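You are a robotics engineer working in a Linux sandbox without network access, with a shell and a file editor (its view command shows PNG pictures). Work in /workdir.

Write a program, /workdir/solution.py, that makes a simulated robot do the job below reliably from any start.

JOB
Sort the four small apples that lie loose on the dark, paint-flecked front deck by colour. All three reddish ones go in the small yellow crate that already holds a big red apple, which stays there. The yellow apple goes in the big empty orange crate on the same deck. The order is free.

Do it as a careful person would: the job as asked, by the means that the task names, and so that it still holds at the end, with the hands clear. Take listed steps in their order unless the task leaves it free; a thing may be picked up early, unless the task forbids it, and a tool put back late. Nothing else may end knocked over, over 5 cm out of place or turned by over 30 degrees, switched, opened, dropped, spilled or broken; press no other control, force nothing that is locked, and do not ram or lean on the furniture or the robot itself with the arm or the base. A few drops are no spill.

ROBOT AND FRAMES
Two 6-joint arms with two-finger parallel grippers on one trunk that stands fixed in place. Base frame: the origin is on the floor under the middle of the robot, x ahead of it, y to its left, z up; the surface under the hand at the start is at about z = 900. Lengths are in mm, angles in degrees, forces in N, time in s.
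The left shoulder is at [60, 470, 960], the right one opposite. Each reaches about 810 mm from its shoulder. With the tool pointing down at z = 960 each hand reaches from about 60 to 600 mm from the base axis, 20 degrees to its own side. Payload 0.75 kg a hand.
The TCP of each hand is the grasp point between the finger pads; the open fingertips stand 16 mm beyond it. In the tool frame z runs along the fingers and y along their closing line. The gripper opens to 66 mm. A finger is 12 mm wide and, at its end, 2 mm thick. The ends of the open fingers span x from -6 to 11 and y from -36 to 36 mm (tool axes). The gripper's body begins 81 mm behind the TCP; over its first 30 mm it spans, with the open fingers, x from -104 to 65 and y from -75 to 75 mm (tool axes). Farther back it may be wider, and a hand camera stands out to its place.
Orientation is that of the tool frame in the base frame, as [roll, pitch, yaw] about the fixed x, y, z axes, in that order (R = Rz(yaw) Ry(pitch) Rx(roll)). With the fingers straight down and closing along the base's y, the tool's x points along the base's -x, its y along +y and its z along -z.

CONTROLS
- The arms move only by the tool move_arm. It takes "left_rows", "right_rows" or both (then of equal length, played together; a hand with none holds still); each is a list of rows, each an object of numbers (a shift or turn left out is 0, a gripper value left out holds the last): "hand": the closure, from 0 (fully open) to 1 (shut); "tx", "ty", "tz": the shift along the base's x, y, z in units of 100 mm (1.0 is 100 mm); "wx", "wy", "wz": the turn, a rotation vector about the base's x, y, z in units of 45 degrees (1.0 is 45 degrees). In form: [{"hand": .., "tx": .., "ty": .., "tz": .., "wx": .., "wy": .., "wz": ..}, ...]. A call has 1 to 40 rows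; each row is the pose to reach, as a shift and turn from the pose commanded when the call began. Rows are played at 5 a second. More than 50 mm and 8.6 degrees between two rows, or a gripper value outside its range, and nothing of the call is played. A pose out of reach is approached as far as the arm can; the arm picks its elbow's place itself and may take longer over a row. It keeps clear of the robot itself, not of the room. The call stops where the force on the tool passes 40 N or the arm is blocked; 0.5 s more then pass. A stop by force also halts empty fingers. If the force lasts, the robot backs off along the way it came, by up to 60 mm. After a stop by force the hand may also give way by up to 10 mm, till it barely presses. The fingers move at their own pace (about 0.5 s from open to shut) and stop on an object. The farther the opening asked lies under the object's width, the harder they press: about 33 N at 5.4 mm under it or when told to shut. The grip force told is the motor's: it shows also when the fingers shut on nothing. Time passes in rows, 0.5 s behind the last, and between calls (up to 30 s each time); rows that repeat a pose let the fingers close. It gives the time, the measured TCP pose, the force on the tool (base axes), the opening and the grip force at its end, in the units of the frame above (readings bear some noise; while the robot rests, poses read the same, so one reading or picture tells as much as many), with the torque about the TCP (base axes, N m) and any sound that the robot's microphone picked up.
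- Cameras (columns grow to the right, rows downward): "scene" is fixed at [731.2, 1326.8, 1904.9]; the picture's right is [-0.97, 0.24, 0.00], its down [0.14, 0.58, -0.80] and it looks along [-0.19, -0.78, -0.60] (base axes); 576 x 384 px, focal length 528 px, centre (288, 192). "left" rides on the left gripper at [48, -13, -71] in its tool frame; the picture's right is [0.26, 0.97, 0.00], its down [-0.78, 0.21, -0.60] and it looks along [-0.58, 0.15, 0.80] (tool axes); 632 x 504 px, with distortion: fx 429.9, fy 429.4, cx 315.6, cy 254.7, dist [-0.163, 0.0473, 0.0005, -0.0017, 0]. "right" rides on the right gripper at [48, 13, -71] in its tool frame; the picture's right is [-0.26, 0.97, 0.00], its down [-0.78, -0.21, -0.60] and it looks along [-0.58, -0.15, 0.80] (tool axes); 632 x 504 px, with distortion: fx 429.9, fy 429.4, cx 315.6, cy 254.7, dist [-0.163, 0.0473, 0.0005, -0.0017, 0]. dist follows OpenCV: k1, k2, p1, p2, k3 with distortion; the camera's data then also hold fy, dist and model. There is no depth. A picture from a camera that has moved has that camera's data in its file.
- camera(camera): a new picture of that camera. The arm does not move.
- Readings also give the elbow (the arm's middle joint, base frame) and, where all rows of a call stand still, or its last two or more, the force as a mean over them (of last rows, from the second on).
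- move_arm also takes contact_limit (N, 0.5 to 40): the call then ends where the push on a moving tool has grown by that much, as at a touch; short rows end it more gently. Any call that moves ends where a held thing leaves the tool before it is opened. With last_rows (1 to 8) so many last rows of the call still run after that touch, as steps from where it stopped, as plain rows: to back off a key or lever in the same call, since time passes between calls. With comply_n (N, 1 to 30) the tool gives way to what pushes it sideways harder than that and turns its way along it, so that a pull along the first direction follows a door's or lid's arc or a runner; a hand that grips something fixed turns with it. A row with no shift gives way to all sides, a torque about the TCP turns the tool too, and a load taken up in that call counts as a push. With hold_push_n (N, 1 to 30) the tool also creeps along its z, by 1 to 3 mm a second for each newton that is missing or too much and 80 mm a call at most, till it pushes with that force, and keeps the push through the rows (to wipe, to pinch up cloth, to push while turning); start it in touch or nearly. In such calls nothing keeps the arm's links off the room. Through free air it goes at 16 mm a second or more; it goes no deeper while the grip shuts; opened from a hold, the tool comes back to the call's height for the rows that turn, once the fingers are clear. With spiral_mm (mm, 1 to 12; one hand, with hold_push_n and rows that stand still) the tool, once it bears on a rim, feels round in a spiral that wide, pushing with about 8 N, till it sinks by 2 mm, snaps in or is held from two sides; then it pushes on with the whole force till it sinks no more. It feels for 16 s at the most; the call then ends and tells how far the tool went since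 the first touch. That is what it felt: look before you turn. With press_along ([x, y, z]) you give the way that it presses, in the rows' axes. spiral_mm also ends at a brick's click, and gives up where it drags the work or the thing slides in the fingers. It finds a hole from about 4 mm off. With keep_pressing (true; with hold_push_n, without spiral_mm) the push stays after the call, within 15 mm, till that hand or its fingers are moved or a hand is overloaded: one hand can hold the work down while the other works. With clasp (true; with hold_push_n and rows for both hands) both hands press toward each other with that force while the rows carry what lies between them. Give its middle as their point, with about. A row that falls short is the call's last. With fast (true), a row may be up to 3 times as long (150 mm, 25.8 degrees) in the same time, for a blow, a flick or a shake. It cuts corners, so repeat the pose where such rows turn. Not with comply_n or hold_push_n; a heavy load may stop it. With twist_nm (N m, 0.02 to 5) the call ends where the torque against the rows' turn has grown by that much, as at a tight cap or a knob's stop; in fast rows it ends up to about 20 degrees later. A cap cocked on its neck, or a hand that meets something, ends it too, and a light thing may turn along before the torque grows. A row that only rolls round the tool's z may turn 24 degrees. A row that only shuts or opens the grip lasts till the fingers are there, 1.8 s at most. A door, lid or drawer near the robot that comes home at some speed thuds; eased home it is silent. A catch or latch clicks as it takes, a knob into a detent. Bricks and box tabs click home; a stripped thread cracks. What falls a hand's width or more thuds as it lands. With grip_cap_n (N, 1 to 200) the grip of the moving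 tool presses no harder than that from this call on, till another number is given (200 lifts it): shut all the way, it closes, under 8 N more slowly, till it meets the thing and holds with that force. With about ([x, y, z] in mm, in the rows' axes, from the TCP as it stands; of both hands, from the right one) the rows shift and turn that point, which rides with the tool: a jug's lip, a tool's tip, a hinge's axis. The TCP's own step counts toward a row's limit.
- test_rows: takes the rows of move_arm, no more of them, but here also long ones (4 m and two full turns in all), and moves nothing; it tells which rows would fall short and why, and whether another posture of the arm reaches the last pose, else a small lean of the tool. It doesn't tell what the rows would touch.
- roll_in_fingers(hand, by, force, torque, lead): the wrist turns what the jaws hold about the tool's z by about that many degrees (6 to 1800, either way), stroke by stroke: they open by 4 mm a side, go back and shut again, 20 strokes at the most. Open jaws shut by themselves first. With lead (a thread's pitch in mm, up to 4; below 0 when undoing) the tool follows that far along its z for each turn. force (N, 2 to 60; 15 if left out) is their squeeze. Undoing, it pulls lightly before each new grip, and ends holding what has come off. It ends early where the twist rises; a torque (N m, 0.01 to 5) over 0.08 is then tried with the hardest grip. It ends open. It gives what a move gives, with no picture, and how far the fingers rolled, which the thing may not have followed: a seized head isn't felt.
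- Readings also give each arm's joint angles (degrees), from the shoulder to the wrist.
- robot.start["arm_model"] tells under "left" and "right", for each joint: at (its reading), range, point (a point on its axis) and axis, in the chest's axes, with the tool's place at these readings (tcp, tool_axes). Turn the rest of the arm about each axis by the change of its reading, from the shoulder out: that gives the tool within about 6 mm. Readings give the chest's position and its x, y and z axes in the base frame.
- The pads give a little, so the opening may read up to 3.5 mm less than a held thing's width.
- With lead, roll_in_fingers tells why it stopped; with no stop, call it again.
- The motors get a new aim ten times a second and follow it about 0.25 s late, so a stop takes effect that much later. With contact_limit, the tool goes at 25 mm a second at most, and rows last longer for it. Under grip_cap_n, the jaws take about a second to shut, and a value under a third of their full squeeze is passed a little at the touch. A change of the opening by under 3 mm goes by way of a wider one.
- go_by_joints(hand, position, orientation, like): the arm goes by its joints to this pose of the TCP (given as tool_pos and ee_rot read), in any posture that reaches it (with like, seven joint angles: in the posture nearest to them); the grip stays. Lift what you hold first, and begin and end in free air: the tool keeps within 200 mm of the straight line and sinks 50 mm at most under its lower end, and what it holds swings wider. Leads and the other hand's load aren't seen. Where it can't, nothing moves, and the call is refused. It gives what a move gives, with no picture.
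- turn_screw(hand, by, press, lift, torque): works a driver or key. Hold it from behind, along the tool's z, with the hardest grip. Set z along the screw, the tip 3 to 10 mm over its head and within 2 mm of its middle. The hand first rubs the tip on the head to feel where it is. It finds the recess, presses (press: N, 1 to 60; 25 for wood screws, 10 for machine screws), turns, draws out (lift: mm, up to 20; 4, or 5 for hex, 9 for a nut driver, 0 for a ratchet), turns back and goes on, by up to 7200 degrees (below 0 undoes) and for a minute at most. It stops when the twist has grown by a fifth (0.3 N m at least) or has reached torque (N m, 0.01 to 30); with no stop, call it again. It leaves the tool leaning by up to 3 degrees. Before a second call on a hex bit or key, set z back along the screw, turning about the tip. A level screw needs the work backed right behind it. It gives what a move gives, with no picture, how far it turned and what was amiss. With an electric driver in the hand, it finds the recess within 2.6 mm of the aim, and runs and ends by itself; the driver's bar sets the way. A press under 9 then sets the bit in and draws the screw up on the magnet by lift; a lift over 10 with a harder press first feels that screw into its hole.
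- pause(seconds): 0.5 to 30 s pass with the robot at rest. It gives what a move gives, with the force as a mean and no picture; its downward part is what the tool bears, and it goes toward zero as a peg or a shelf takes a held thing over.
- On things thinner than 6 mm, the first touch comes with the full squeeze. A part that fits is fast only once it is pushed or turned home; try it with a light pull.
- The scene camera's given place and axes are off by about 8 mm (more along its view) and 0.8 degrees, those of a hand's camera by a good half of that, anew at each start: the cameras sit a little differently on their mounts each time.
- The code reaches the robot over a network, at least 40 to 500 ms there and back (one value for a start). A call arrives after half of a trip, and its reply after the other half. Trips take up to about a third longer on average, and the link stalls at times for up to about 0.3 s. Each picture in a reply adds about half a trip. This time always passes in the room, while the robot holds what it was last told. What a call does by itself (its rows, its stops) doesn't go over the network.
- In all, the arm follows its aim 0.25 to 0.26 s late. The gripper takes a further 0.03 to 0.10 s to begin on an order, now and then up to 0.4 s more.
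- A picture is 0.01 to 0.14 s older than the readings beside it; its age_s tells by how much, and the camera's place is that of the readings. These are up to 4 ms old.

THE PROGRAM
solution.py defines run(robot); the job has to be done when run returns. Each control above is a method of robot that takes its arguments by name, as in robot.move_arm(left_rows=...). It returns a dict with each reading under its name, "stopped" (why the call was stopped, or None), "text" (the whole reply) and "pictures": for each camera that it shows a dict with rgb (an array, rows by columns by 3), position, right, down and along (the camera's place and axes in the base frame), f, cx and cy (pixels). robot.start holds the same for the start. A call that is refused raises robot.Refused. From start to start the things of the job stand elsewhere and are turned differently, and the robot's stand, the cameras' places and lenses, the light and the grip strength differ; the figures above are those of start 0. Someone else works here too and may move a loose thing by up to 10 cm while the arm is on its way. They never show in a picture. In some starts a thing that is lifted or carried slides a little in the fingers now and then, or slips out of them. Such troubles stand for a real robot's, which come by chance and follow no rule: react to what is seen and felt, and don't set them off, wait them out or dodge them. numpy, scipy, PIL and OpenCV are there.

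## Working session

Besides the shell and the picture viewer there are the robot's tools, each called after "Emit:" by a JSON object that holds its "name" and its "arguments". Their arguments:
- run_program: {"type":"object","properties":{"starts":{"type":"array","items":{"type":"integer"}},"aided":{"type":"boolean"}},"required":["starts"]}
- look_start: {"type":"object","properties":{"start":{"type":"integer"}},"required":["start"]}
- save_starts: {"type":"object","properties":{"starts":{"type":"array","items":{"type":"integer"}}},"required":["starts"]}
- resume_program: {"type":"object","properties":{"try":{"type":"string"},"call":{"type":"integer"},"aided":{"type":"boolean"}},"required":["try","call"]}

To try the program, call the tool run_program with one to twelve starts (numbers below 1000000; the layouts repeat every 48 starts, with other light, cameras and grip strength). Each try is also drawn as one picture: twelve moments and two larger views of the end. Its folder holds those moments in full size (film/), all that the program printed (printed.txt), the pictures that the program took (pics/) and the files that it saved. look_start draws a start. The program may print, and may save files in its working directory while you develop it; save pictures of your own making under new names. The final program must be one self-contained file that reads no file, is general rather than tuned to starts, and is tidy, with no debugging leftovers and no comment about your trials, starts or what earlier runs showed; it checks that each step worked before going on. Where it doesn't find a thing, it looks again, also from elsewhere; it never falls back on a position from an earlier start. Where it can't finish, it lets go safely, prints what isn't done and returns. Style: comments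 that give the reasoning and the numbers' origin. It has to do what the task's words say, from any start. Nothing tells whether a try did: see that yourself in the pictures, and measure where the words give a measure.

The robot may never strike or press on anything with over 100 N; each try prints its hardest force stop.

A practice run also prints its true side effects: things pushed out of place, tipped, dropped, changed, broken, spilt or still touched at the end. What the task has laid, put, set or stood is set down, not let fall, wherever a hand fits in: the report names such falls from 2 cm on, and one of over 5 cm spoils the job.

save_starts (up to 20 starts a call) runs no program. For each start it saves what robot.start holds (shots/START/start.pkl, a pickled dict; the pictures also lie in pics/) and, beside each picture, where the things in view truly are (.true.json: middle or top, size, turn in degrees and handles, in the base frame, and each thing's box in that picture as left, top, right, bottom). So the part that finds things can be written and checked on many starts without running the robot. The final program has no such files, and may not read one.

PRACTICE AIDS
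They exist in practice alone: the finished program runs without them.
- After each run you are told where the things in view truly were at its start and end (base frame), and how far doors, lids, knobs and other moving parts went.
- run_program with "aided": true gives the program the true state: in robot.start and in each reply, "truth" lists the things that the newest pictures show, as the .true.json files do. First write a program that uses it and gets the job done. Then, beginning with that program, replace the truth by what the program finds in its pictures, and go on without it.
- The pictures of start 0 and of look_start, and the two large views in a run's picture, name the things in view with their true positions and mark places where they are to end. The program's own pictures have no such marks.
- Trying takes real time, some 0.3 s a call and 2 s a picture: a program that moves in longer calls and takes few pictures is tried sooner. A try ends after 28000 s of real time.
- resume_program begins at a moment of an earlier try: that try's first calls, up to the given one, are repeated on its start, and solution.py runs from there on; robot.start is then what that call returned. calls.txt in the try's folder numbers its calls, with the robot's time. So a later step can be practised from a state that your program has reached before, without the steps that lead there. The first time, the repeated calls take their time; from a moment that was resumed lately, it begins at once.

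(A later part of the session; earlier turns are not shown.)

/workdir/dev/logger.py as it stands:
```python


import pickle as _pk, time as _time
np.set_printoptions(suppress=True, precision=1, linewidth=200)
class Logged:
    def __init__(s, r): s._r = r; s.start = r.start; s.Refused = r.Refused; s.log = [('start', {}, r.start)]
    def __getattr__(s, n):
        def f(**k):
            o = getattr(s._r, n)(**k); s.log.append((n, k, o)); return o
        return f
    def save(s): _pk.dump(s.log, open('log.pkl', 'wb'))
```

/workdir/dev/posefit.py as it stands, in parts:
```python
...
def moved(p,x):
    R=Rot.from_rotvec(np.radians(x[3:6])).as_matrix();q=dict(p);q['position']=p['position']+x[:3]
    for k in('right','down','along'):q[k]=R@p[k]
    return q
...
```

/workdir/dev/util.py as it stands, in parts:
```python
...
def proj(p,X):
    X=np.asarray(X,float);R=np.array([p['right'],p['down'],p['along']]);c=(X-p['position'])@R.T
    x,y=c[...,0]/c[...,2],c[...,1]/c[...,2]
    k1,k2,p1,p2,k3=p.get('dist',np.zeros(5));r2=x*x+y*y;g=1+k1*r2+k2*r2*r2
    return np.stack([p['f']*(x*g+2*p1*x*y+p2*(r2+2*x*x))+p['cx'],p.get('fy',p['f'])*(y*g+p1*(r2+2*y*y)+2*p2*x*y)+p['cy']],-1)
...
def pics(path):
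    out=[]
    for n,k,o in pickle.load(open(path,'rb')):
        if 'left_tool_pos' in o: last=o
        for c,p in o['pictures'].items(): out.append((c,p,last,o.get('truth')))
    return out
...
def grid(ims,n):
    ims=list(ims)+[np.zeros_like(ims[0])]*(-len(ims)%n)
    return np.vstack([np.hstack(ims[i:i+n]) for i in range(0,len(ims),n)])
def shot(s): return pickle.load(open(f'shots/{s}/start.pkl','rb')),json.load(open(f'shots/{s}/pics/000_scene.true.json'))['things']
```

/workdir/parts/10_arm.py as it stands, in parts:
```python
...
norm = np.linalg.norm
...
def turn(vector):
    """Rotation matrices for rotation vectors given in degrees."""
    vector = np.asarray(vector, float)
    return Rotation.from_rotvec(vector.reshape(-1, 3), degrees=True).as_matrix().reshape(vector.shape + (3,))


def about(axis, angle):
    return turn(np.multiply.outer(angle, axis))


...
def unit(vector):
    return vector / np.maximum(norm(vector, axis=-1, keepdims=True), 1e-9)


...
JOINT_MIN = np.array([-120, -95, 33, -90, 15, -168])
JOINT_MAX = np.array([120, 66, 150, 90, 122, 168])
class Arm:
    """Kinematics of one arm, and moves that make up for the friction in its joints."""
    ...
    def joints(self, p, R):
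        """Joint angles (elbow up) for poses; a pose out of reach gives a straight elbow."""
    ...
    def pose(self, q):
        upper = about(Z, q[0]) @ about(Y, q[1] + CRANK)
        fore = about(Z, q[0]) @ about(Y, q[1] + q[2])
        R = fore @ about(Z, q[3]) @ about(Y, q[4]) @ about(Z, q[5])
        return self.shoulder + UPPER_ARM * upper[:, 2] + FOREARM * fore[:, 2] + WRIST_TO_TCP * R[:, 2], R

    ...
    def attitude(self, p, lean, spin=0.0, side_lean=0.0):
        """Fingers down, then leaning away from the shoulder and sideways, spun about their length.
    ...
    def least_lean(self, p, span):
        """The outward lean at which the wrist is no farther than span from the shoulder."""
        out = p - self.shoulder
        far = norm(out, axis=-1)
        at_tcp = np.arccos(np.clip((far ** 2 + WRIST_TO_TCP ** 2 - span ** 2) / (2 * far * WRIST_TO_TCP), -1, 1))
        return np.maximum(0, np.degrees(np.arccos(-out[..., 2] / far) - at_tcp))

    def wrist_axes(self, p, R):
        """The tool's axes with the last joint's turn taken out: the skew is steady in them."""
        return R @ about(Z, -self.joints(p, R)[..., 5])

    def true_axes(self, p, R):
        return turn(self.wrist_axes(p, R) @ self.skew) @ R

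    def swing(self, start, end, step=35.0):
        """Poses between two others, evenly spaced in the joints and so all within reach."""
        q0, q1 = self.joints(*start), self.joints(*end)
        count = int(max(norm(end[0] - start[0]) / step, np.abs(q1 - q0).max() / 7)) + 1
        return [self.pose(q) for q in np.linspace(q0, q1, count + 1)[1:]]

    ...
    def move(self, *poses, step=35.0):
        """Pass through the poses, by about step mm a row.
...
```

View /workdir/g.png

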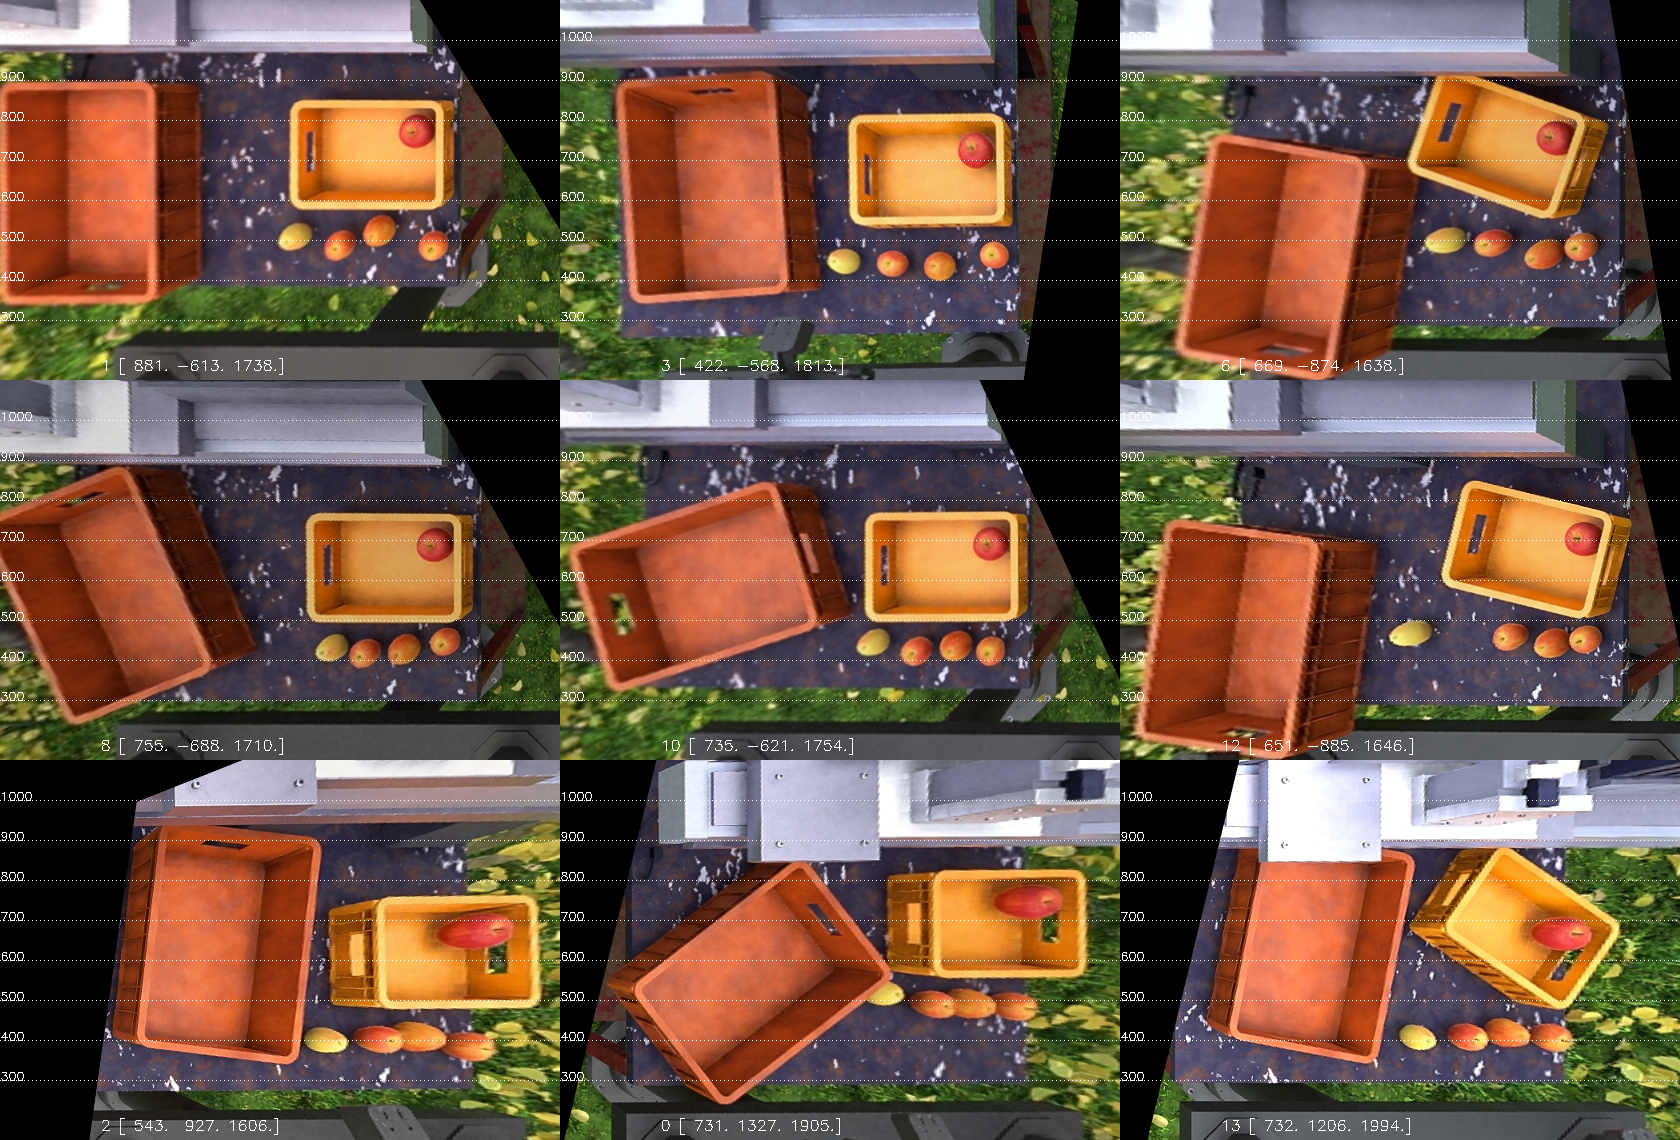

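```bash
cd /workdir && cat > parts/20_things.py <<'E'


# ---------------------------------------------------------------------------------------------
# Things
# ---------------------------------------------------------------------------------------------

DECK = 900.0
# Measured on the crates: both have upright walls and floors this thick, and corners this round.
WALL, FLOOR, CORNER = 17.0, 7.0, 22.0


class Crate:
    """An open crate standing on the deck. Its fit is x, y and the bearing of its long side."""

    def __init__(self, colour, length, width, height):
        self.colour, self.half, self.rim = colour, np.array([length, width]) / 2, DECK + height
        self.fit = None

    def place(self, fit, local):
        """Base-frame points for points whose x and y count from the crate's middle."""
        return local @ about(Z, fit[2]).T + [fit[0], fit[1], 0]

    def outside(self, points):
        """How far points lie outside the outer wall, seen from above; below zero within it."""
        local = (points[..., :2] - self.fit[:2]) @ about(Z, self.fit[2])[:2, :2]
        x, y = np.moveaxis(np.abs(local) - self.half + CORNER, -1, 0)
        return corner_distance(x, y) - CORNER

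    def holds(self, points):
        return self.outside(points) < 0

    def distance(self, points):
        return corner_distance(np.abs(self.outside(points) + WALL / 2) - WALL / 2, points[..., 2] - self.rim)


def corner_distance(x, y):
    """Signed distance from the quarter plane where both x and y are negative."""
    return np.hypot(np.maximum(x, 0), np.maximum(y, 0)) + np.minimum(np.maximum(x, y), 0)


class Apple:
    """A ball lying on the deck or in a crate. Its fit is x, y and the radius."""

    def __init__(self, fit, crate, colour=None):
        self.fit, self.crate, self.colour = np.array(fit, float), crate, colour
        self.ground = DECK + FLOOR if crate else DECK

    @property
    def centre(self):
        return self.place(self.fit, np.zeros(3))

    @property
    def radius(self):
        return self.fit[2]

    def place(self, fit, local):
        """Base-frame points for points of the unit ball. Apples are 4 % flatter than balls."""
        return local * fit[2] + [fit[0], fit[1], self.ground + 0.96 * fit[2]]

    def distance(self, points):
        return norm(points - self.centre, axis=-1) - self.radius
E
cat > parts/40_plan.py <<'E'


# ---------------------------------------------------------------------------------------------
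# Planning
# ---------------------------------------------------------------------------------------------

# The open gripper as balls (x, y, z, radius) in the tool frame, from the given spans and from
# pictures of it: the two edges and the carriage of each finger, the rail that they run on, the
# camera, the bracket opposite it and the motor.
GRIPPER = np.vstack(
    [np.linspace((3 + x / 9, 35 * y, 13, 4), (x, 48 * y, -50, 10), 6) for x in (-18, 18) for y in (-1, 1)]
    + [[(x, 48 * y, -64, 12)] for x in (-10, 10) for y in (-1, 1)]
    + [np.linspace((x, -62, -84, 14), (x, 62, -84, 14), 7) for x in (-12, 19)]
    + [[(53, 0, -78, 18), (47, 0, -98, 18)], np.linspace((-88, -6, -108, 18), (-48, -6, -112, 18), 3),
       np.linspace((-88, 6, -108, 18), (-48, 6, -112, 18), 3), np.linspace((0, 0, -125, 35), (0, 0, -200, 35), 3)])
IN_HAND = np.array([3.0, 0.0, 0.0])  # a held apple's middle: between the middles of the pads
STANDOFF = 58.0  # this far back, the fingertips are 8 mm clear of the largest apple's top
MACHINE = 790.0  # the machine behind the crates overhangs the deck from just beyond this x


def gripper_points(p, R):
    return p[..., None, :] + GRIPPER[:, :3] @ np.swapaxes(R, -1, -2)


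def clearance(p, R, things, ground):
    """The gripper's least distance from the things, the machine and what the apple lies on.

    The ground's height is known better than the things' places, so it is granted 8 mm.
    """
    points = gripper_points(p, R)
    gaps = [points[..., 2] - ground + 8, MACHINE + 15 - points[..., 0]] + [t.distance(points) for t in things]
    return (np.min(gaps, axis=0) - GRIPPER[:, 3]).min(-1)


def approach_clearance(p, R, things, ground):
    """The same over the way in and out, which runs along the fingers."""
    return np.min([clearance(p - back * R[..., 2], R, things, ground) for back in np.linspace(0, STANDOFF, 4)], axis=0)


def tightness(gap):
    """A cost for coming close: none from 18 mm on, steep below the 8 mm that places may be off."""
    return (np.maximum(18 - gap, 0) / 5) ** 2 + np.maximum(8 - gap, 0) ** 2


def strain(q):
    """A cost for joint angles: for a stretched arm (friction) and, slightly, for a wound-up wrist."""
    return (np.maximum(62 - q[..., 2], 0) / 14) ** 3 + (q[..., 3] / 45) ** 2 + (q[..., 5] / 240) ** 2


def attitudes(arm, points):
    """All pairs of one of the points and a tool attitude worth trying, as (index, true axes)."""
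    index, lean, side_lean, spin = (a.ravel() for a in np.meshgrid(
        np.arange(len(points)), np.arange(0, 25, 4.0), np.arange(-20, 21, 10.0), np.arange(-165, 166, 15.0)))
    lean = lean + arm.least_lean(points[index], 590)
    return index, arm.attitude(points[index], lean, spin, side_lean)


def holds(arm, centres, things, ground):
    """The ways to have the open fingers round a ball at one of the centres.

    Gives the centre's index, the TCP, the true axes and a cost for each.
    """
    index, R = attitudes(arm, centres)
    p = centres[index] - R @ IN_HAND
    read = arm.read_axes(p, R)
    q = np.stack([arm.joints(p, read), arm.joints(p - STANDOFF * R[..., 2], read)])
    cost = strain(q).max(0) + 12 * (1 + R[:, 2, 2])  # the last term is 0.7 at a lean of 20 degrees
    keep = ((q > JOINT_MIN) & (q < JOINT_MAX)).all((0, 2))
    keep[keep] = clearance(p[keep], R[keep], things, ground) > 2
    index, p, R, cost = index[keep], p[keep], R[keep], cost[keep]
    gap = approach_clearance(p, R, things, ground)
    return [a[gap > 2] for a in (index, p, R, cost + tightness(gap))]
E
python - <<'E'
import re
s=open('/workdir/parts/10_arm.py').read()
s=s.replace('''        return turn(self.wrist_axes(p, R) @ self.skew) @ R
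''','''        return turn(self.wrist_axes(p, R) @ self.skew) @ R

    def read_axes(self, p, R):
        """What the readings must say for the tool's axes to be truly R."""
        guess = turn(self.wrist_axes(p, R) @ -self.skew) @ R
        return turn(self.wrist_axes(p, guess) @ -self.skew) @ R
''')
open('/workdir/parts/10_arm.py','w').write(s)
E
cat > dev/load.py <<'E'
import sys,glob,time;sys.path.insert(0,'/workdir/dev')
import util
from util import pics,grid,shot,pickle,json
for _f in sorted(glob.glob('/workdir/parts/*.py')): exec(compile(open(_f).read(),_f,'exec'))
np.set_printoptions(suppress=True,precision=1,linewidth=200)
class Fake:
    def __init__(s,start): s.start=start
def from_truth(T):
    C={'yellow':Crate('yellow',345,245,86),'orange':Crate('orange',490,345,101)};A=[]
    for t in T:
        if 'crate' in t['name']: C['yellow' if 'yellow' in t['name'] else 'orange'].fit=np.array([*t['centre'][:2],t['yaw']],float)
    for t in T:
        if 'apple' in t['name']:
            c=np.array(t['centre']);a=Apple([c[0],c[1],np.mean(t['size'])/2],next((k for k in C.values() if k.fit is not None and k.holds(c)),None),'big' if t['size'][0]>75 else 'yellow' if t['size'][0]==58 else 'red');a.t=t;A.append(a)
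    return C,sorted(A,key=lambda a:a.fit[1])
E
cat > /tmp/p.py <<'E'
exec(open('/workdir/dev/load.py').read())
ims=[]
for s in range(20):
    d,T=shot(s);C,A=from_truth(T);arms={h:Arm(Fake(d),h) for h in('left','right')};out=[]
    for a in A:
        if a.colour=='big':continue
        arm=arms['left' if a.colour=='yellow' else 'right'];th=[*C.values()]+[b for b in A if b is not a]
        i,p,R,c=holds(arm,a.centre[None],th,DECK);k=c.argmin();q=arm.joints(p[k],R[k])
        out.append('%.1f(g%.0f l%.0f s%.0f e%.0f)'%(c[k],approach_clearance(p[k],R[k],th,DECK),np.degrees(np.arccos(-R[k,2,2])),q[5],q[2]))
    cr=C['yellow'];g=np.stack(np.meshgrid(np.linspace(-1,1,12)*(cr.half[0]-62),np.linspace(-1,1,7)*(cr.half[1]-62),[937.]),-1).reshape(-1,3);S=cr.place(cr.fit,g)
    t0=time.time();th=[*C.values()]+A;ok=(np.min([t.distance(S) for t in th],0)>40);S=S[ok];i,p,R,c=holds(arms['right'],S,th,DECK+7);best=np.full(len(S),99.);np.minimum.at(best,i,c)
    B=np.full(len(g),99.);B[ok]=best
    print(s,*out,cr.fit,'%.1fs'%(time.time()-t0))
    if s in(0,1,4,6):print(B.reshape(7,12).round())
E
python /tmp/p.py
```

```text
0 0.0(g20 l0 s0 e78) 0.1(g20 l8 s0 e68) 0.6(g17 l18 s-15 e60) 1.7(g18 l27 s-25 e53) [ 685. -170.   90.] 1.1s
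[[99. 99. 99. 99. 99. 53. 50. 21. 36. 99. 99. 99.]
 [99. 99. 99. 99. 99. 54. 31. 49. 99. 99. 99. 99.]
 [99. 99. 99. 99. 99. 20. 17. 39. 24. 99. 99. 99.]
 [99. 99. 99. 99. 22. 28. 51. 99. 99. 99. 99. 99.]
 [99. 99. 99. 17. 13. 16. 48. 99. 99. 99. 99. 99.]
 [99.  6.  7.  7.  7.  9. 10. 11. 40. 99. 99. 99.]
 [99. 99. 99. 99. 18. 20. 24. 24. 49. 99. 99. 99.]]
1 -0.0(g20 lnan s0 e78) 0.3(g22 l12 s0 e62) 0.8(g16 l19 s-15 e60) 1.4(g19 l25 s0 e54) [ 729. -170.   90.] 0.9s
[[99. 99. 99. 99. 99. 99. 99. 99. 99. 99. 99. 99.]
 [99. 99. 99. 99. 99. 99. 99. 99. 99. 99. 99. 99.]
 [99. 99. 99. 99. 99. 99. 99. 99. 99. 99. 99. 99.]
 [99. 99. 99. 99. 99. 99. 99. 99. 99. 99. 99. 99.]
 [99. 99. 99. 99. 99. 99. 99. 99. 99. 99. 99. 99.]
 [99. 48. 99. 99. 99. 99. 99. 99. 99. 99. 99. 99.]
 [99. 99. 99. 99. 99. 99. 99. 99. 99. 99. 99. 99.]]
2 -0.0(g20 lnan s0 e103) 0.0(g19 l0 s15 e79) 0.1(g19 l8 s0 e67) 0.3(g19 l12 s-0 e66) [ 610. -170.   90.] 2.1s
3 -0.0(g20 lnan s-0 e88) 0.0(g23 l0 s0 e74) 0.3(g20 l12 s-0 e61) 3.1(g11 l14 s-111 e55) [ 661. -170.   90.] 1.1s
4 0.0(g20 l0 s-30 e95) 0.0(g22 l0 s-30 e81) 0.0(g20 l0 s-30 e73) 1.4(g19 l25 s-0 e54) [ 722. -198.   55.] 0.4s
[[99. 99. 99. 99. 99. 99. 99. 99. 99. 99. 99. 99.]
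 [99. 99. 99. 99. 99. 99. 99. 99. 99. 99. 99. 99.]
 [99. 99. 99. 99. 99. 45. 99. 99. 99. 99. 99. 99.]
 [99. 99. 99. 99. 29. 25. 21. 99. 99. 99. 99. 99.]
 [99. 99. 99. 28. 14. 36. 37. 99. 99. 99. 99. 99.]
 [99. 34. 33. 13. 12. 19. 99. 46. 56. 99. 99. 99.]
 [99. 99. 99. 47. 16. 29. 45. 99. 99. 99. 99. 99.]]
5 0.0(g20 l0 s0 e112) 0.0(g23 l0 s0 e98) 0.0(g20 l0 s-0 e78) 0.8(g19 l21 s-0 e60) [ 646. -222.   28.] 1.5s
6 0.0(g18 l0 s-0 e89) 0.0(g20 l0 s-0 e85) 0.1(g19 l8 s-0 e69) 4.3(g14 l41 s-16 e51) [ 729. -227.   71.] 0.5s
[[99. 99. 99. 99. 99. 99. 99. 99. 99. 99. 99. 99.]
 [99. 99. 99. 99. 99. 99. 99. 99. 99. 99. 99. 99.]
 [99. 99. 99. 99. 99. 50. 99. 99. 99. 99. 99. 99.]
 [99. 99. 99. 99. 32. 47. 99. 99. 99. 99. 99. 99.]
 [99. 99. 99. 25. 25. 29. 99. 99. 99. 99. 99. 99.]
 [99. 29. 11.  7.  9. 17. 25. 99. 99. 99. 99. 99.]
 [99. 99. 99. 99. 22. 33. 43. 99. 99. 99. 99. 99.]]
7 0.0(g20 l0 s0 e101) 0.0(g21 l0 s30 e80) 0.1(g18 l8 s0 e70) 0.4(g19 l13 s0 e60) [ 600. -161.   90.] 1.7s
8 0.0(g18 l0 s0 e96) 0.0(g18 l0 s-0 e90) 0.0(g18 l0 s-0 e74) 1.7(g19 l29 s-0 e53) [ 633. -220.   90.] 1.5s
9 0.0(g20 l0 s0 e88) 0.0(g23 l0 s-0 e69) 0.6(g20 l18 s0 e60) 0.0(g19 l0 s-0 e74) [683. -96.  33.] 0.4s
10 0.0(g18 l0 s-15 e91) 0.0(g19 l0 s-0 e75) 0.1(g18 l8 s-15 e66) 0.7(g19 l20 s-0 e60) [ 644. -174.   90.] 1.4s
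11 0.0(g20 l0 s-0 e86) 0.1(g23 l8 s0 e67) 1.0(g20 l21 s0 e54) 0.3(g19 l12 s-0 e60) [ 692. -120.   90.] 0.6s
12 0.1(g16 l0 s45 e97) 0.0(g23 l0 s-30 e93) 0.0(g20 l0 s-0 e74) 0.5(g19 l17 s-0 e60) [ 672. -281.   77.] 1.9s
13 0.0(g20 l0 s0 e91) 0.0(g23 l0 s0 e68) 0.4(g20 l14 s-0 e60) 0.0(g19 l4 s0 e72) [ 675. -106.   56.] 0.7s
14 0.0(g20 l0 s0 e98) 0.0(g18 l4 s-15 e78) 0.1(g18 l8 s-15 e68) 0.9(g19 l20 s0 e54) [ 651. -170.   90.] 1.3s
15 0.0(g20 l4 s0 e69) 0.2(g23 l8 s0 e62) 1.4(g20 l26 s0 e54) 3.0(g12 l14 s-111 e55) [ 710. -120.   90.] 0.4s
16 0.0(g20 l0 s-0 e107) 0.0(g23 l0 s15 e93) 0.0(g19 l0 s30 e77) 2.3(g20 l34 s0 e53) [ 623. -270.   90.] 2.4s
17 0.0(g20 l0 s0 e105) 0.0(g19 l0 s-0 e86) 0.0(g19 l0 s-0 e72) 0.3(g19 l12 s0 e60) [ 624. -153.   80.] 1.5s
18 0.0(g20 l0 s-0 e103) 0.0(g23 l0 s0 e87) 0.3(g18 l12 s15 e64) 0.1(g19 l4 s0 e65) [ 600. -143.   90.] 1.9s
19 0.0(g20 l0 s0 e99) 0.0(g22 l4 s15 e71) 0.7(g20 l20 s0 e60) 0.0(g19 l0 s-0 e89) [634. -20.  49.] 0.6s/tmp/p.py:9: RuntimeWarning: invalid value encountered in arccos
  out.append('%.1f(g%.0f l%.0f s%.0f e%.0f)'%(c[k],approach_clearance(p[k],R[k],th,DECK),np.degrees(np.arccos(-R[k,2,2])),q[5],q[2]))
```

```bash
cd /workdir && cat > dev/e6.py <<'E'
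def run(robot):
    r=Logged(robot);a=Arm(r,'right');b=Arm(r,'left')
    try:
        c=np.array([320.,-70,1060]);a.move((c,a.attitude(c,0.,0)))
        d=unit((c-b.shoulder)*[1,1,0]);p=c-d*145;p[2]=1143
        b.move((p,b.attitude(p,65.,0)))
        for sp in range(-165,166,15):
            a.move((c,a.attitude(c,0.,sp)));r.camera(camera='left')
        r.camera(camera='right')
    finally: r.save()
E
cat parts/10_arm.py dev/logger.py dev/e6.py > solution.py
```

```text
(no output)
```

Emit:
{"name": "run_program", "arguments": {"starts": [2], "aided": true}}

```text
start 2: the program ran to its end; ended at 58 s after 52 calls; force stops 0; side effects: none; picture: runs/007_start2/film.png
truly, at the start (base frame, mm): undersized apple middle [412.0, -70.0, 929.0], turned 116.0 degrees; yellow picking crate middle [610.0, -170.0, 942.0], turned 90.0 degrees; undersized apple middle [394.0, -277.0, 929.0], turned -156.0 degrees; undersized apple middle [417.0, -163.0, 931.0], turned 174.0 degrees; undersized apple middle [408.0, 43.0, 927.0], turned 99.0 degrees; crate middle [635.0, 339.0, 950.0], turned 173.0 degrees; apple middle [660.0, -271.0, 945.0], turned 90.0 degrees
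truly, at the end (base frame, mm): undersized apple middle [412.0, -70.0, 929.0], turned 116.0 degrees; yellow picking crate middle [610.0, -170.0, 942.0], turned 90.0 degrees; undersized apple middle [394.0, -277.0, 929.0], turned -156.0 degrees; undersized apple middle [417.0, -163.0, 931.0], turned 174.0 degrees; undersized apple middle [408.0, 43.0, 927.0], turned 99.0 degrees; crate middle [635.0, 339.0, 950.0], turned 173.0 degrees; apple middle [660.0, -271.0, 945.0], turned 90.0 degrees
```

```bash
cd /workdir && cat > /tmp/v.py <<'E'
import sys;sys.path.insert(0,'dev')
from util import *
P=pics('runs/007_start2/log.pkl')[3:]
ims=[(255*(P[i][1]['rgb'][::-1,::-1,::-1]/255)**.6).astype('u1') for i in (0,5,8,11,14,17)]
cv2.imwrite('g.png',grid(ims,3))
E
python /tmp/v.py
```

```text
(no output)
```

View /workdir/g.png

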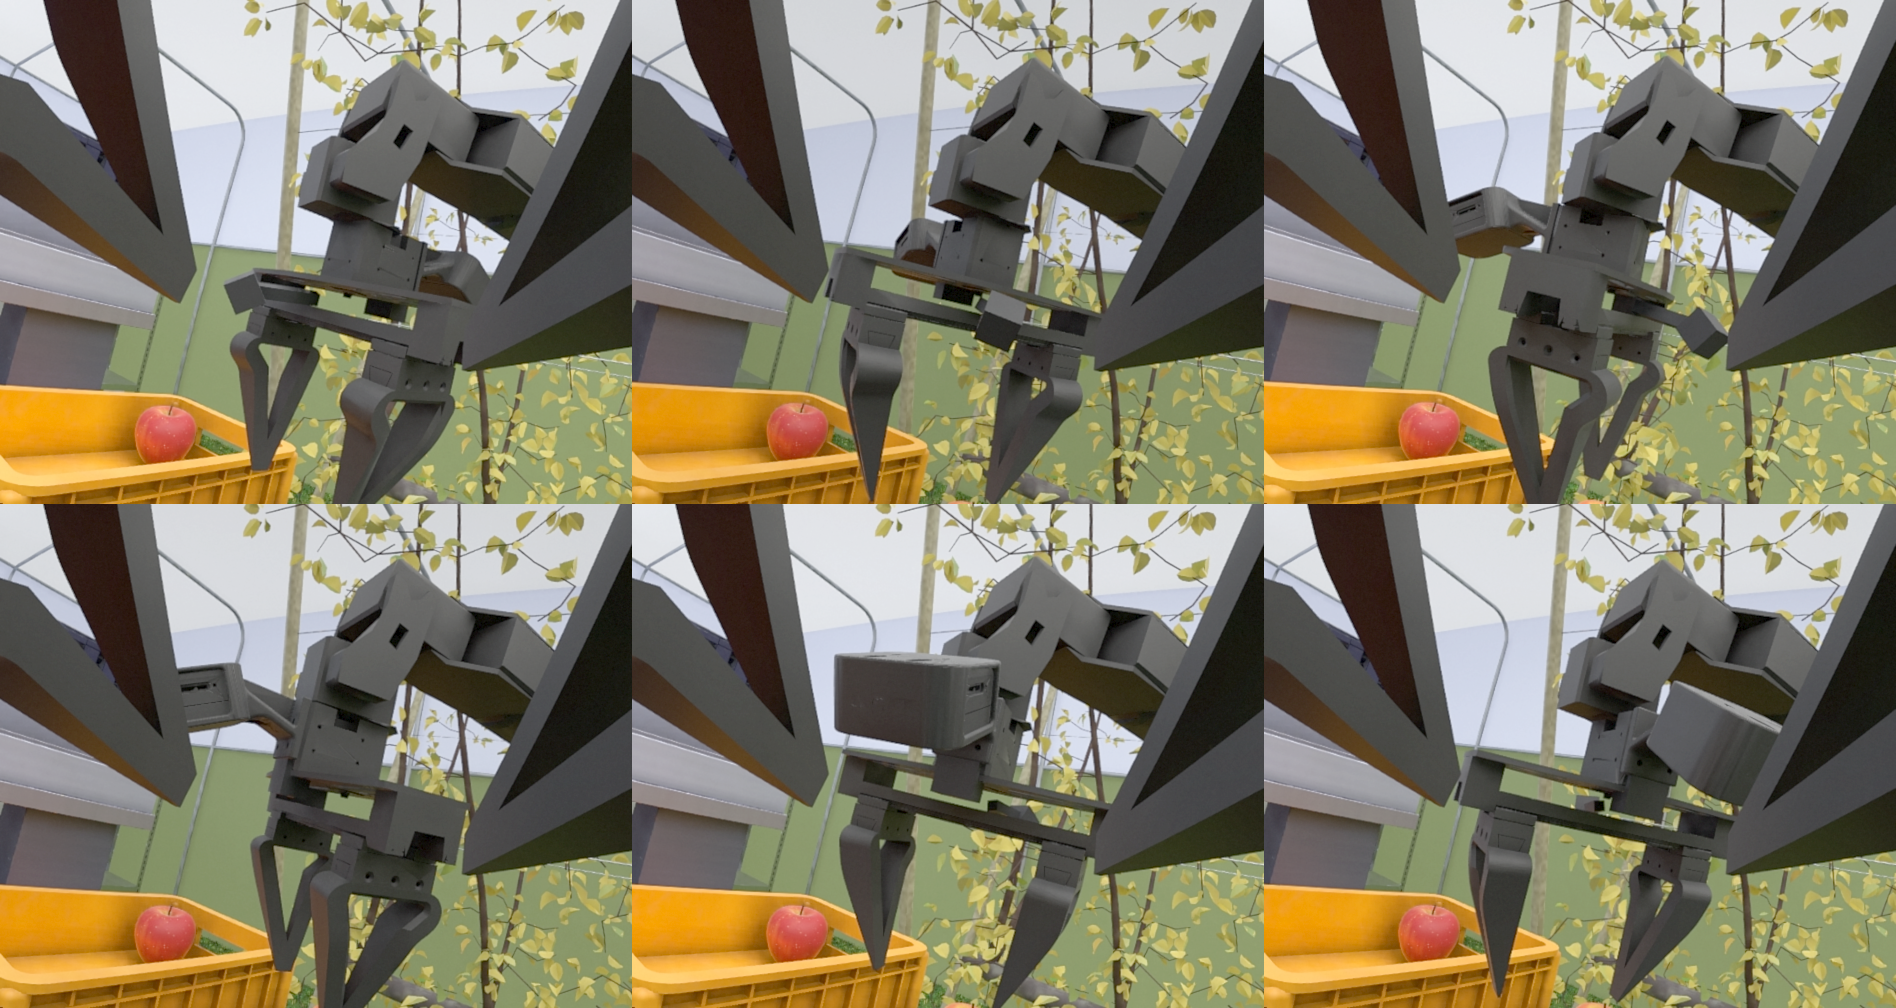

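```bash
cd /workdir && cat > dev/hull.py <<'E'
exec(open('/workdir/dev/load.py').read())
from posefit import moved
from scipy.optimize import minimize
P=[x for x in pics('runs/007_start2/log.pkl')[3:] if x[0]=='left']
M=[];Ps=[]
for c,p,o,t in P:
    im=cv2.GaussianBlur(p['rgb'].astype('f4'),(0,0),.6);M.append(((im.max(2)<105)&(im[...,1]-im[...,2]<22)|(im.max(2)<60)).astype('f4'));Ps.append(util.pose(o,'right'))
def hull(x,G,soft=0):
    k=np.arange(len(G));miss=np.zeros(len(G))
    for i in [0,6,12,18,3,9,15,21]+[j for j in range(23) if j%3]:
        T,R=Ps[i];uv=util.proj(moved(P[i][1],x),G[k]@R.T+T);miss[k]+=1-map_coordinates(M[i],[uv[:,1],uv[:,0]],order=1,cval=1);k=k[miss[k]<1.5]
    return np.clip(1.5-miss,0,1)
G=np.stack(np.meshgrid(np.arange(-40,80,3.),np.arange(-85,86,3.),np.arange(-100,30,3.)),-1).reshape(-1,3)
p=P[0][1];d=unit((Ps[0][0]-p['position'])*[1,1,0]);s=np.cross(Z,d);c=Ps[0][0]+60*Z
def full(v):
    w=v[1]*d+v[2]*s;return np.r_[turn(w)@(p['position']-c)+c-p['position']+v[0]*s,w]
best=max(((hull(full([a,b,0]),G).sum(),a,b) for a in range(-30,31,5) for b in range(-8,9,2)));print(best)
r=minimize(lambda v:-hull(full(v),G).sum(),[best[1],best[2],0],method='Powell',options=dict(xtol=.05,ftol=1e-3));print(r.x,r.fun)
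G=np.stack(np.meshgrid(np.arange(-120,85,1.),np.arange(-90,91,1.),np.arange(-160,45,1.)),-1).reshape(-1,3)
H=G[hull(full(r.x),G)>.5];np.save('dev/hull.npy',H)
for z in range(44,-150,-6):
    h=H[H[:,2]==z]
    if len(h):print(z,h.min(0)[:2],h.max(0)[:2],h[h[:,1]>0].mean(0)[:2],h[h[:,1]<0].mean(0)[:2])
E
python dev/hull.py 2>/dev/null
```

```text
(np.float64(6501.378248929977), 0, -2)
[-2.14 -0.46  3.14] -8075.768303275108
44 [-23. -22.] [23. 26.] [1.18 9.84] [-3.16 -9.29]
38 [-11. -10.] [10. 14.] [0.75 5.48] [-2.71 -4.64]
20 [ -4. -38.] [10. 38.] [ 2.15 36.27] [  3.51 -36.03]
14 [ -6. -42.] [11. 40.] [ 2.04 37.88] [  3.39 -37.77]
8 [ -8. -43.] [12. 44.] [ 1.77 39.48] [  2.62 -39.38]
2 [-10. -47.] [14. 47.] [ 1.23 41.22] [  1.93 -41.37]
-4 [-13. -49.] [15. 48.] [ 0.34 42.57] [  1.56 -42.6 ]
-10 [-16. -51.] [17. 51.] [-0.43 43.79] [  0.99 -44.16]
-16 [-19. -54.] [18. 54.] [-0.87 45.69] [  0.41 -45.69]
-22 [-21. -56.] [20. 56.] [-1.38 46.89] [ -0.37 -47.04]
-28 [-24. -58.] [21. 58.] [-2.3  48.32] [ -0.85 -48.69]
-34 [-26. -59.] [26. 60.] [-0.88 49.4 ] [  2.52 -49.52]
-40 [-28. -60.] [29. 60.] [-0.15 49.84] [  2.93 -50.17]
-46 [-29. -61.] [29. 61.] [-2.09 50.69] [  0.22 -50.76]
-52 [-23. -62.] [23. 62.] [-1.28 51.38] [  1.09 -51.48]
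-58 [-21. -62.] [22. 62.] [-1.36 51.39] [  1.19 -51.53]
-64 [-20. -62.] [22. 61.] [-0.82 51.35] [  1.61 -51.45]
-70 [-20. -84.] [80. 90.] [ 4.03 36.62] [  3.39 -38.31]
-76 [-20. -90.] [64. 90.] [17.38 43.46] [  1.08 -71.53]
-82 [-39. -90.] [57. 90.] [ 5.96 45.08] [ -4.67 -60.29]
-88 [-39. -86.] [24. 79.] [-4.81 35.6 ] [ -3.78 -35.7 ]
-94 [-120.  -75.] [18. 90.] [-56.96  15.62] [-50.29  -9.15]
-100 [-120.  -81.] [84. 86.] [-60.    12.67] [-57.88 -12.83]
-106 [-120.  -26.] [11. 24.] [-59.65  10.26] [-60.71 -10.98]
-112 [-118.  -29.] [11. 24.] [-57.3   10.41] [-58.45 -11.43]
-118 [-103.  -30.] [11. 23.] [-48.46  10.34] [-49.91 -12.35]
-124 [-86. -24.] [17. 22.] [-32.88   8.3 ] [-33.02  -8.62]
-130 [-35. -22.] [16. 28.] [-10.41  11.12] [-0.36 -7.42]
-136 [-16. -16.] [16. 18.] [-0.32  7.57] [-0.25 -7.13]
-142 [-16. -16.] [16. 17.] [-0.04  7.21] [-0.26 -7.07]
-148 [-14. -19.] [16. 32.] [6.13 8.17] [ 3.14 -8.02]
```

```bash
cd /workdir && cat > /tmp/v.py <<'E'
import sys;sys.path.insert(0,'dev')
from util import *
P=pics('runs/007_start2/log.pkl')[3:]
ims=[]
for i in (1,4,7,10,13,21):
    im=(255*np.clip(P[i][1]['rgb'][::-1,::-1,::-1]/160,0,1)**.6).astype('u1')[144:,160:500];im=cv2.resize(im,None,fx=2,fy=2,interpolation=cv2.INTER_CUBIC);ims.append(im)
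cv2.imwrite('g.png',grid(ims,3))
E
python /tmp/v.py
```

```text
(no output)
```

View /workdir/g.png

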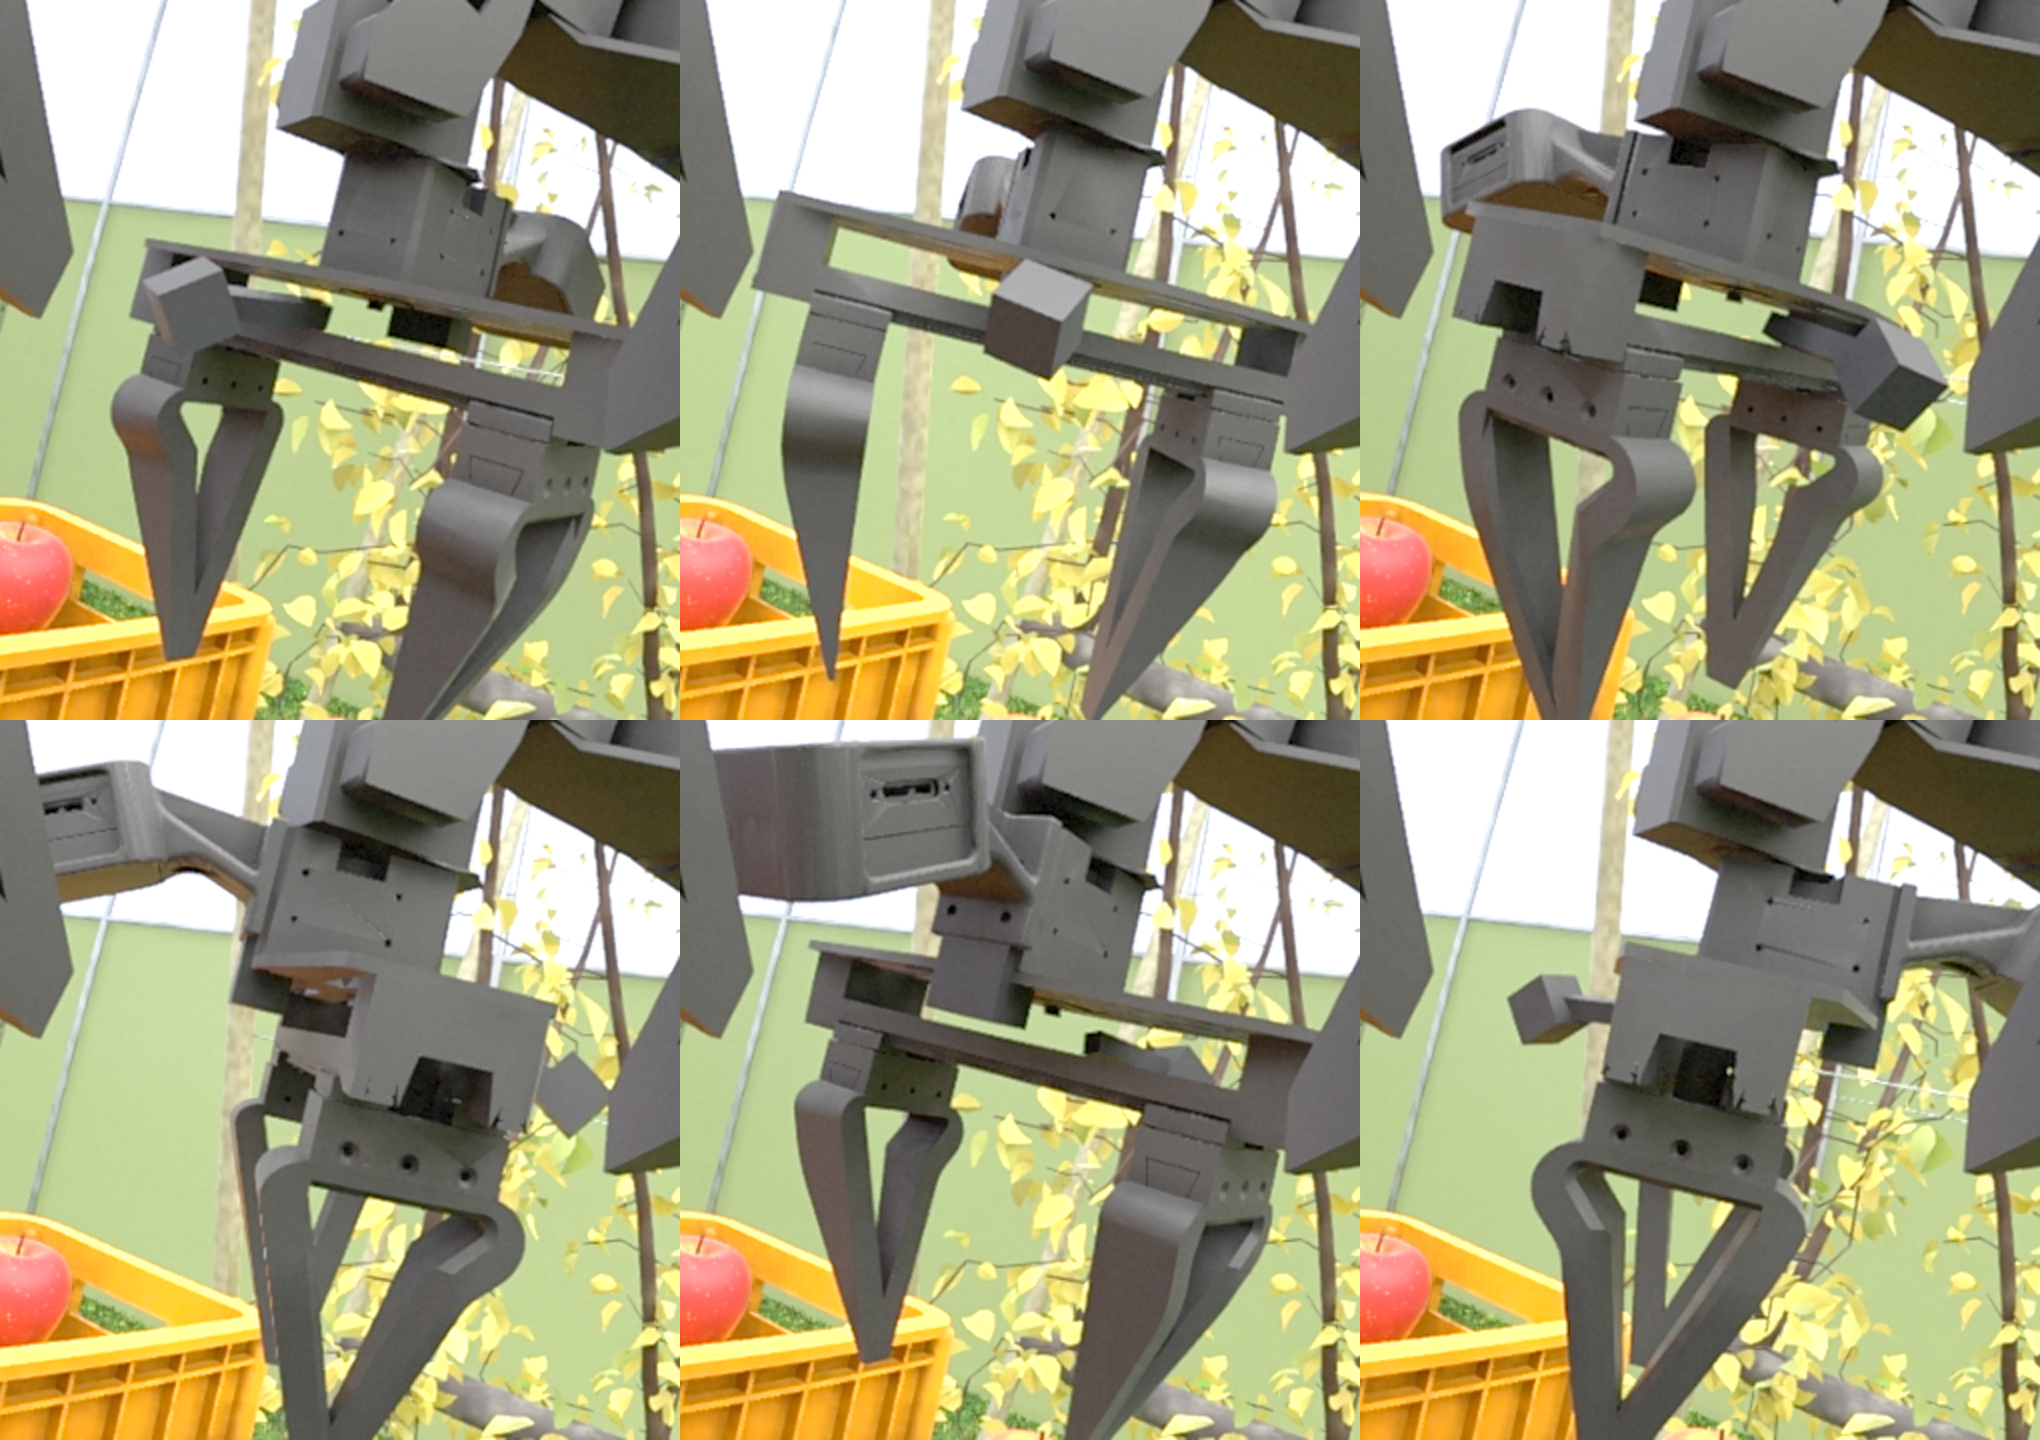

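```bash
cd /workdir && cat > dev/gripfit.py <<'E'
exec(open('/workdir/dev/load.py').read())
from posefit import moved
P=pics('runs/007_start2/log.pkl')[3:]
org={1:(0,0),4:(680,0),7:(1360,0),10:(0,720),13:(680,720),21:(1360,720)}
obs={'tipB':{1:(180,658),4:(833,680)},'tipA':{7:(1723,682),13:(877,1360)},
'cube':{1:(193,305),4:(1037,316),7:(1890,375),10:(575,1095),21:(1546,1009)},
'holeA':{1:(567,483),21:(1681,1147)},'holeB':{7:(1548,395),10:(408,1163),13:(1243,1187)},'inA':{4:(1177,433),7:(1783,418),13:(912,1090)},
'railBbc':{4:(752,287),10:(530,1133)},'railBtc':{1:(146,240),4:(779,191),7:(1603,222),10:(555,1003)},'railBbf':{7:(1453,318),10:(345,1095)}}
def px(i,q): return np.array([631-(160+(q[0]-org[i][0]+.5)/2-.5),503-(144+(q[1]-org[i][1]+.5)/2-.5)])
def pr(x,i,G):
    T,R=util.pose(P[i][2],'right');return util.proj(moved(P[i][1],x),np.array(G)@R.T+T)
def res(v):
    G=v[6:].reshape(-1,3);r=[pr(v[:6],i,g)-px(i,q) for g,o in zip(G,obs.values()) for i,q in o.items()]
    return np.r_[np.ravel(r),(G[0]-[3,-34,16.5])*[.3,.5,2],(G[1]-[3,34,16.5])*[.3,.5,2],G[3]*[1,-1,1]-G[4],(G[7,1]+75)*2]
r=least_squares(res,np.zeros(6+3*len(obs)));print(r.x[:6],abs(r.fun).max())
for k,g in zip(obs,r.x[6:].reshape(-1,3)):print(k,g)
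print(pickle.load(open('dev/mount.pkl','rb'))[2,'right'])
ims=[]
for i in org:
    im=np.ascontiguousarray((255*np.clip(P[i][1]['rgb'][...,::-1]/160,0,1)**.6).astype('u1'));im=cv2.resize(im,None,fx=2,fy=2,interpolation=cv2.INTER_CUBIC)
    T,R=util.pose(P[i][2],'right')
    for g in GRIPPER:
        cv2.circle(im,tuple((pr(r.x[:6],i,g[:3])*2).round().astype(int)),int(2*g[3]*425/norm(R@g[:3]+T-P[i][1]['position']-r.x[:3])),(0,255,0),1)
    ims.append(im[::-1,::-1][200:,300:1000])
cv2.imwrite('g.png',grid(ims,3))
E
python dev/gripfit.py
```

```text
[ 226.25 -401.94   19.26   -1.85    3.54  181.  ] 2.482192968353388
tipB [ -3.   -34.74  16.82]
tipA [-3.44 36.34 16.19]
cube [-53.61 -13.1  -84.57]
holeA [ -0.65  61.57 -64.09]
holeB [ -0.56 -60.13 -64.02]
inA [  1.05  42.51 -63.65]
railBbc [-18.04 -75.05 -76.31]
railBtc [ -17.45  -74.84 -100.14]
railBbf [ 17.23 -75.83 -75.1 ]
[-1.16 -0.46 -2.04 -1.06 -0.08 -0.25]
```

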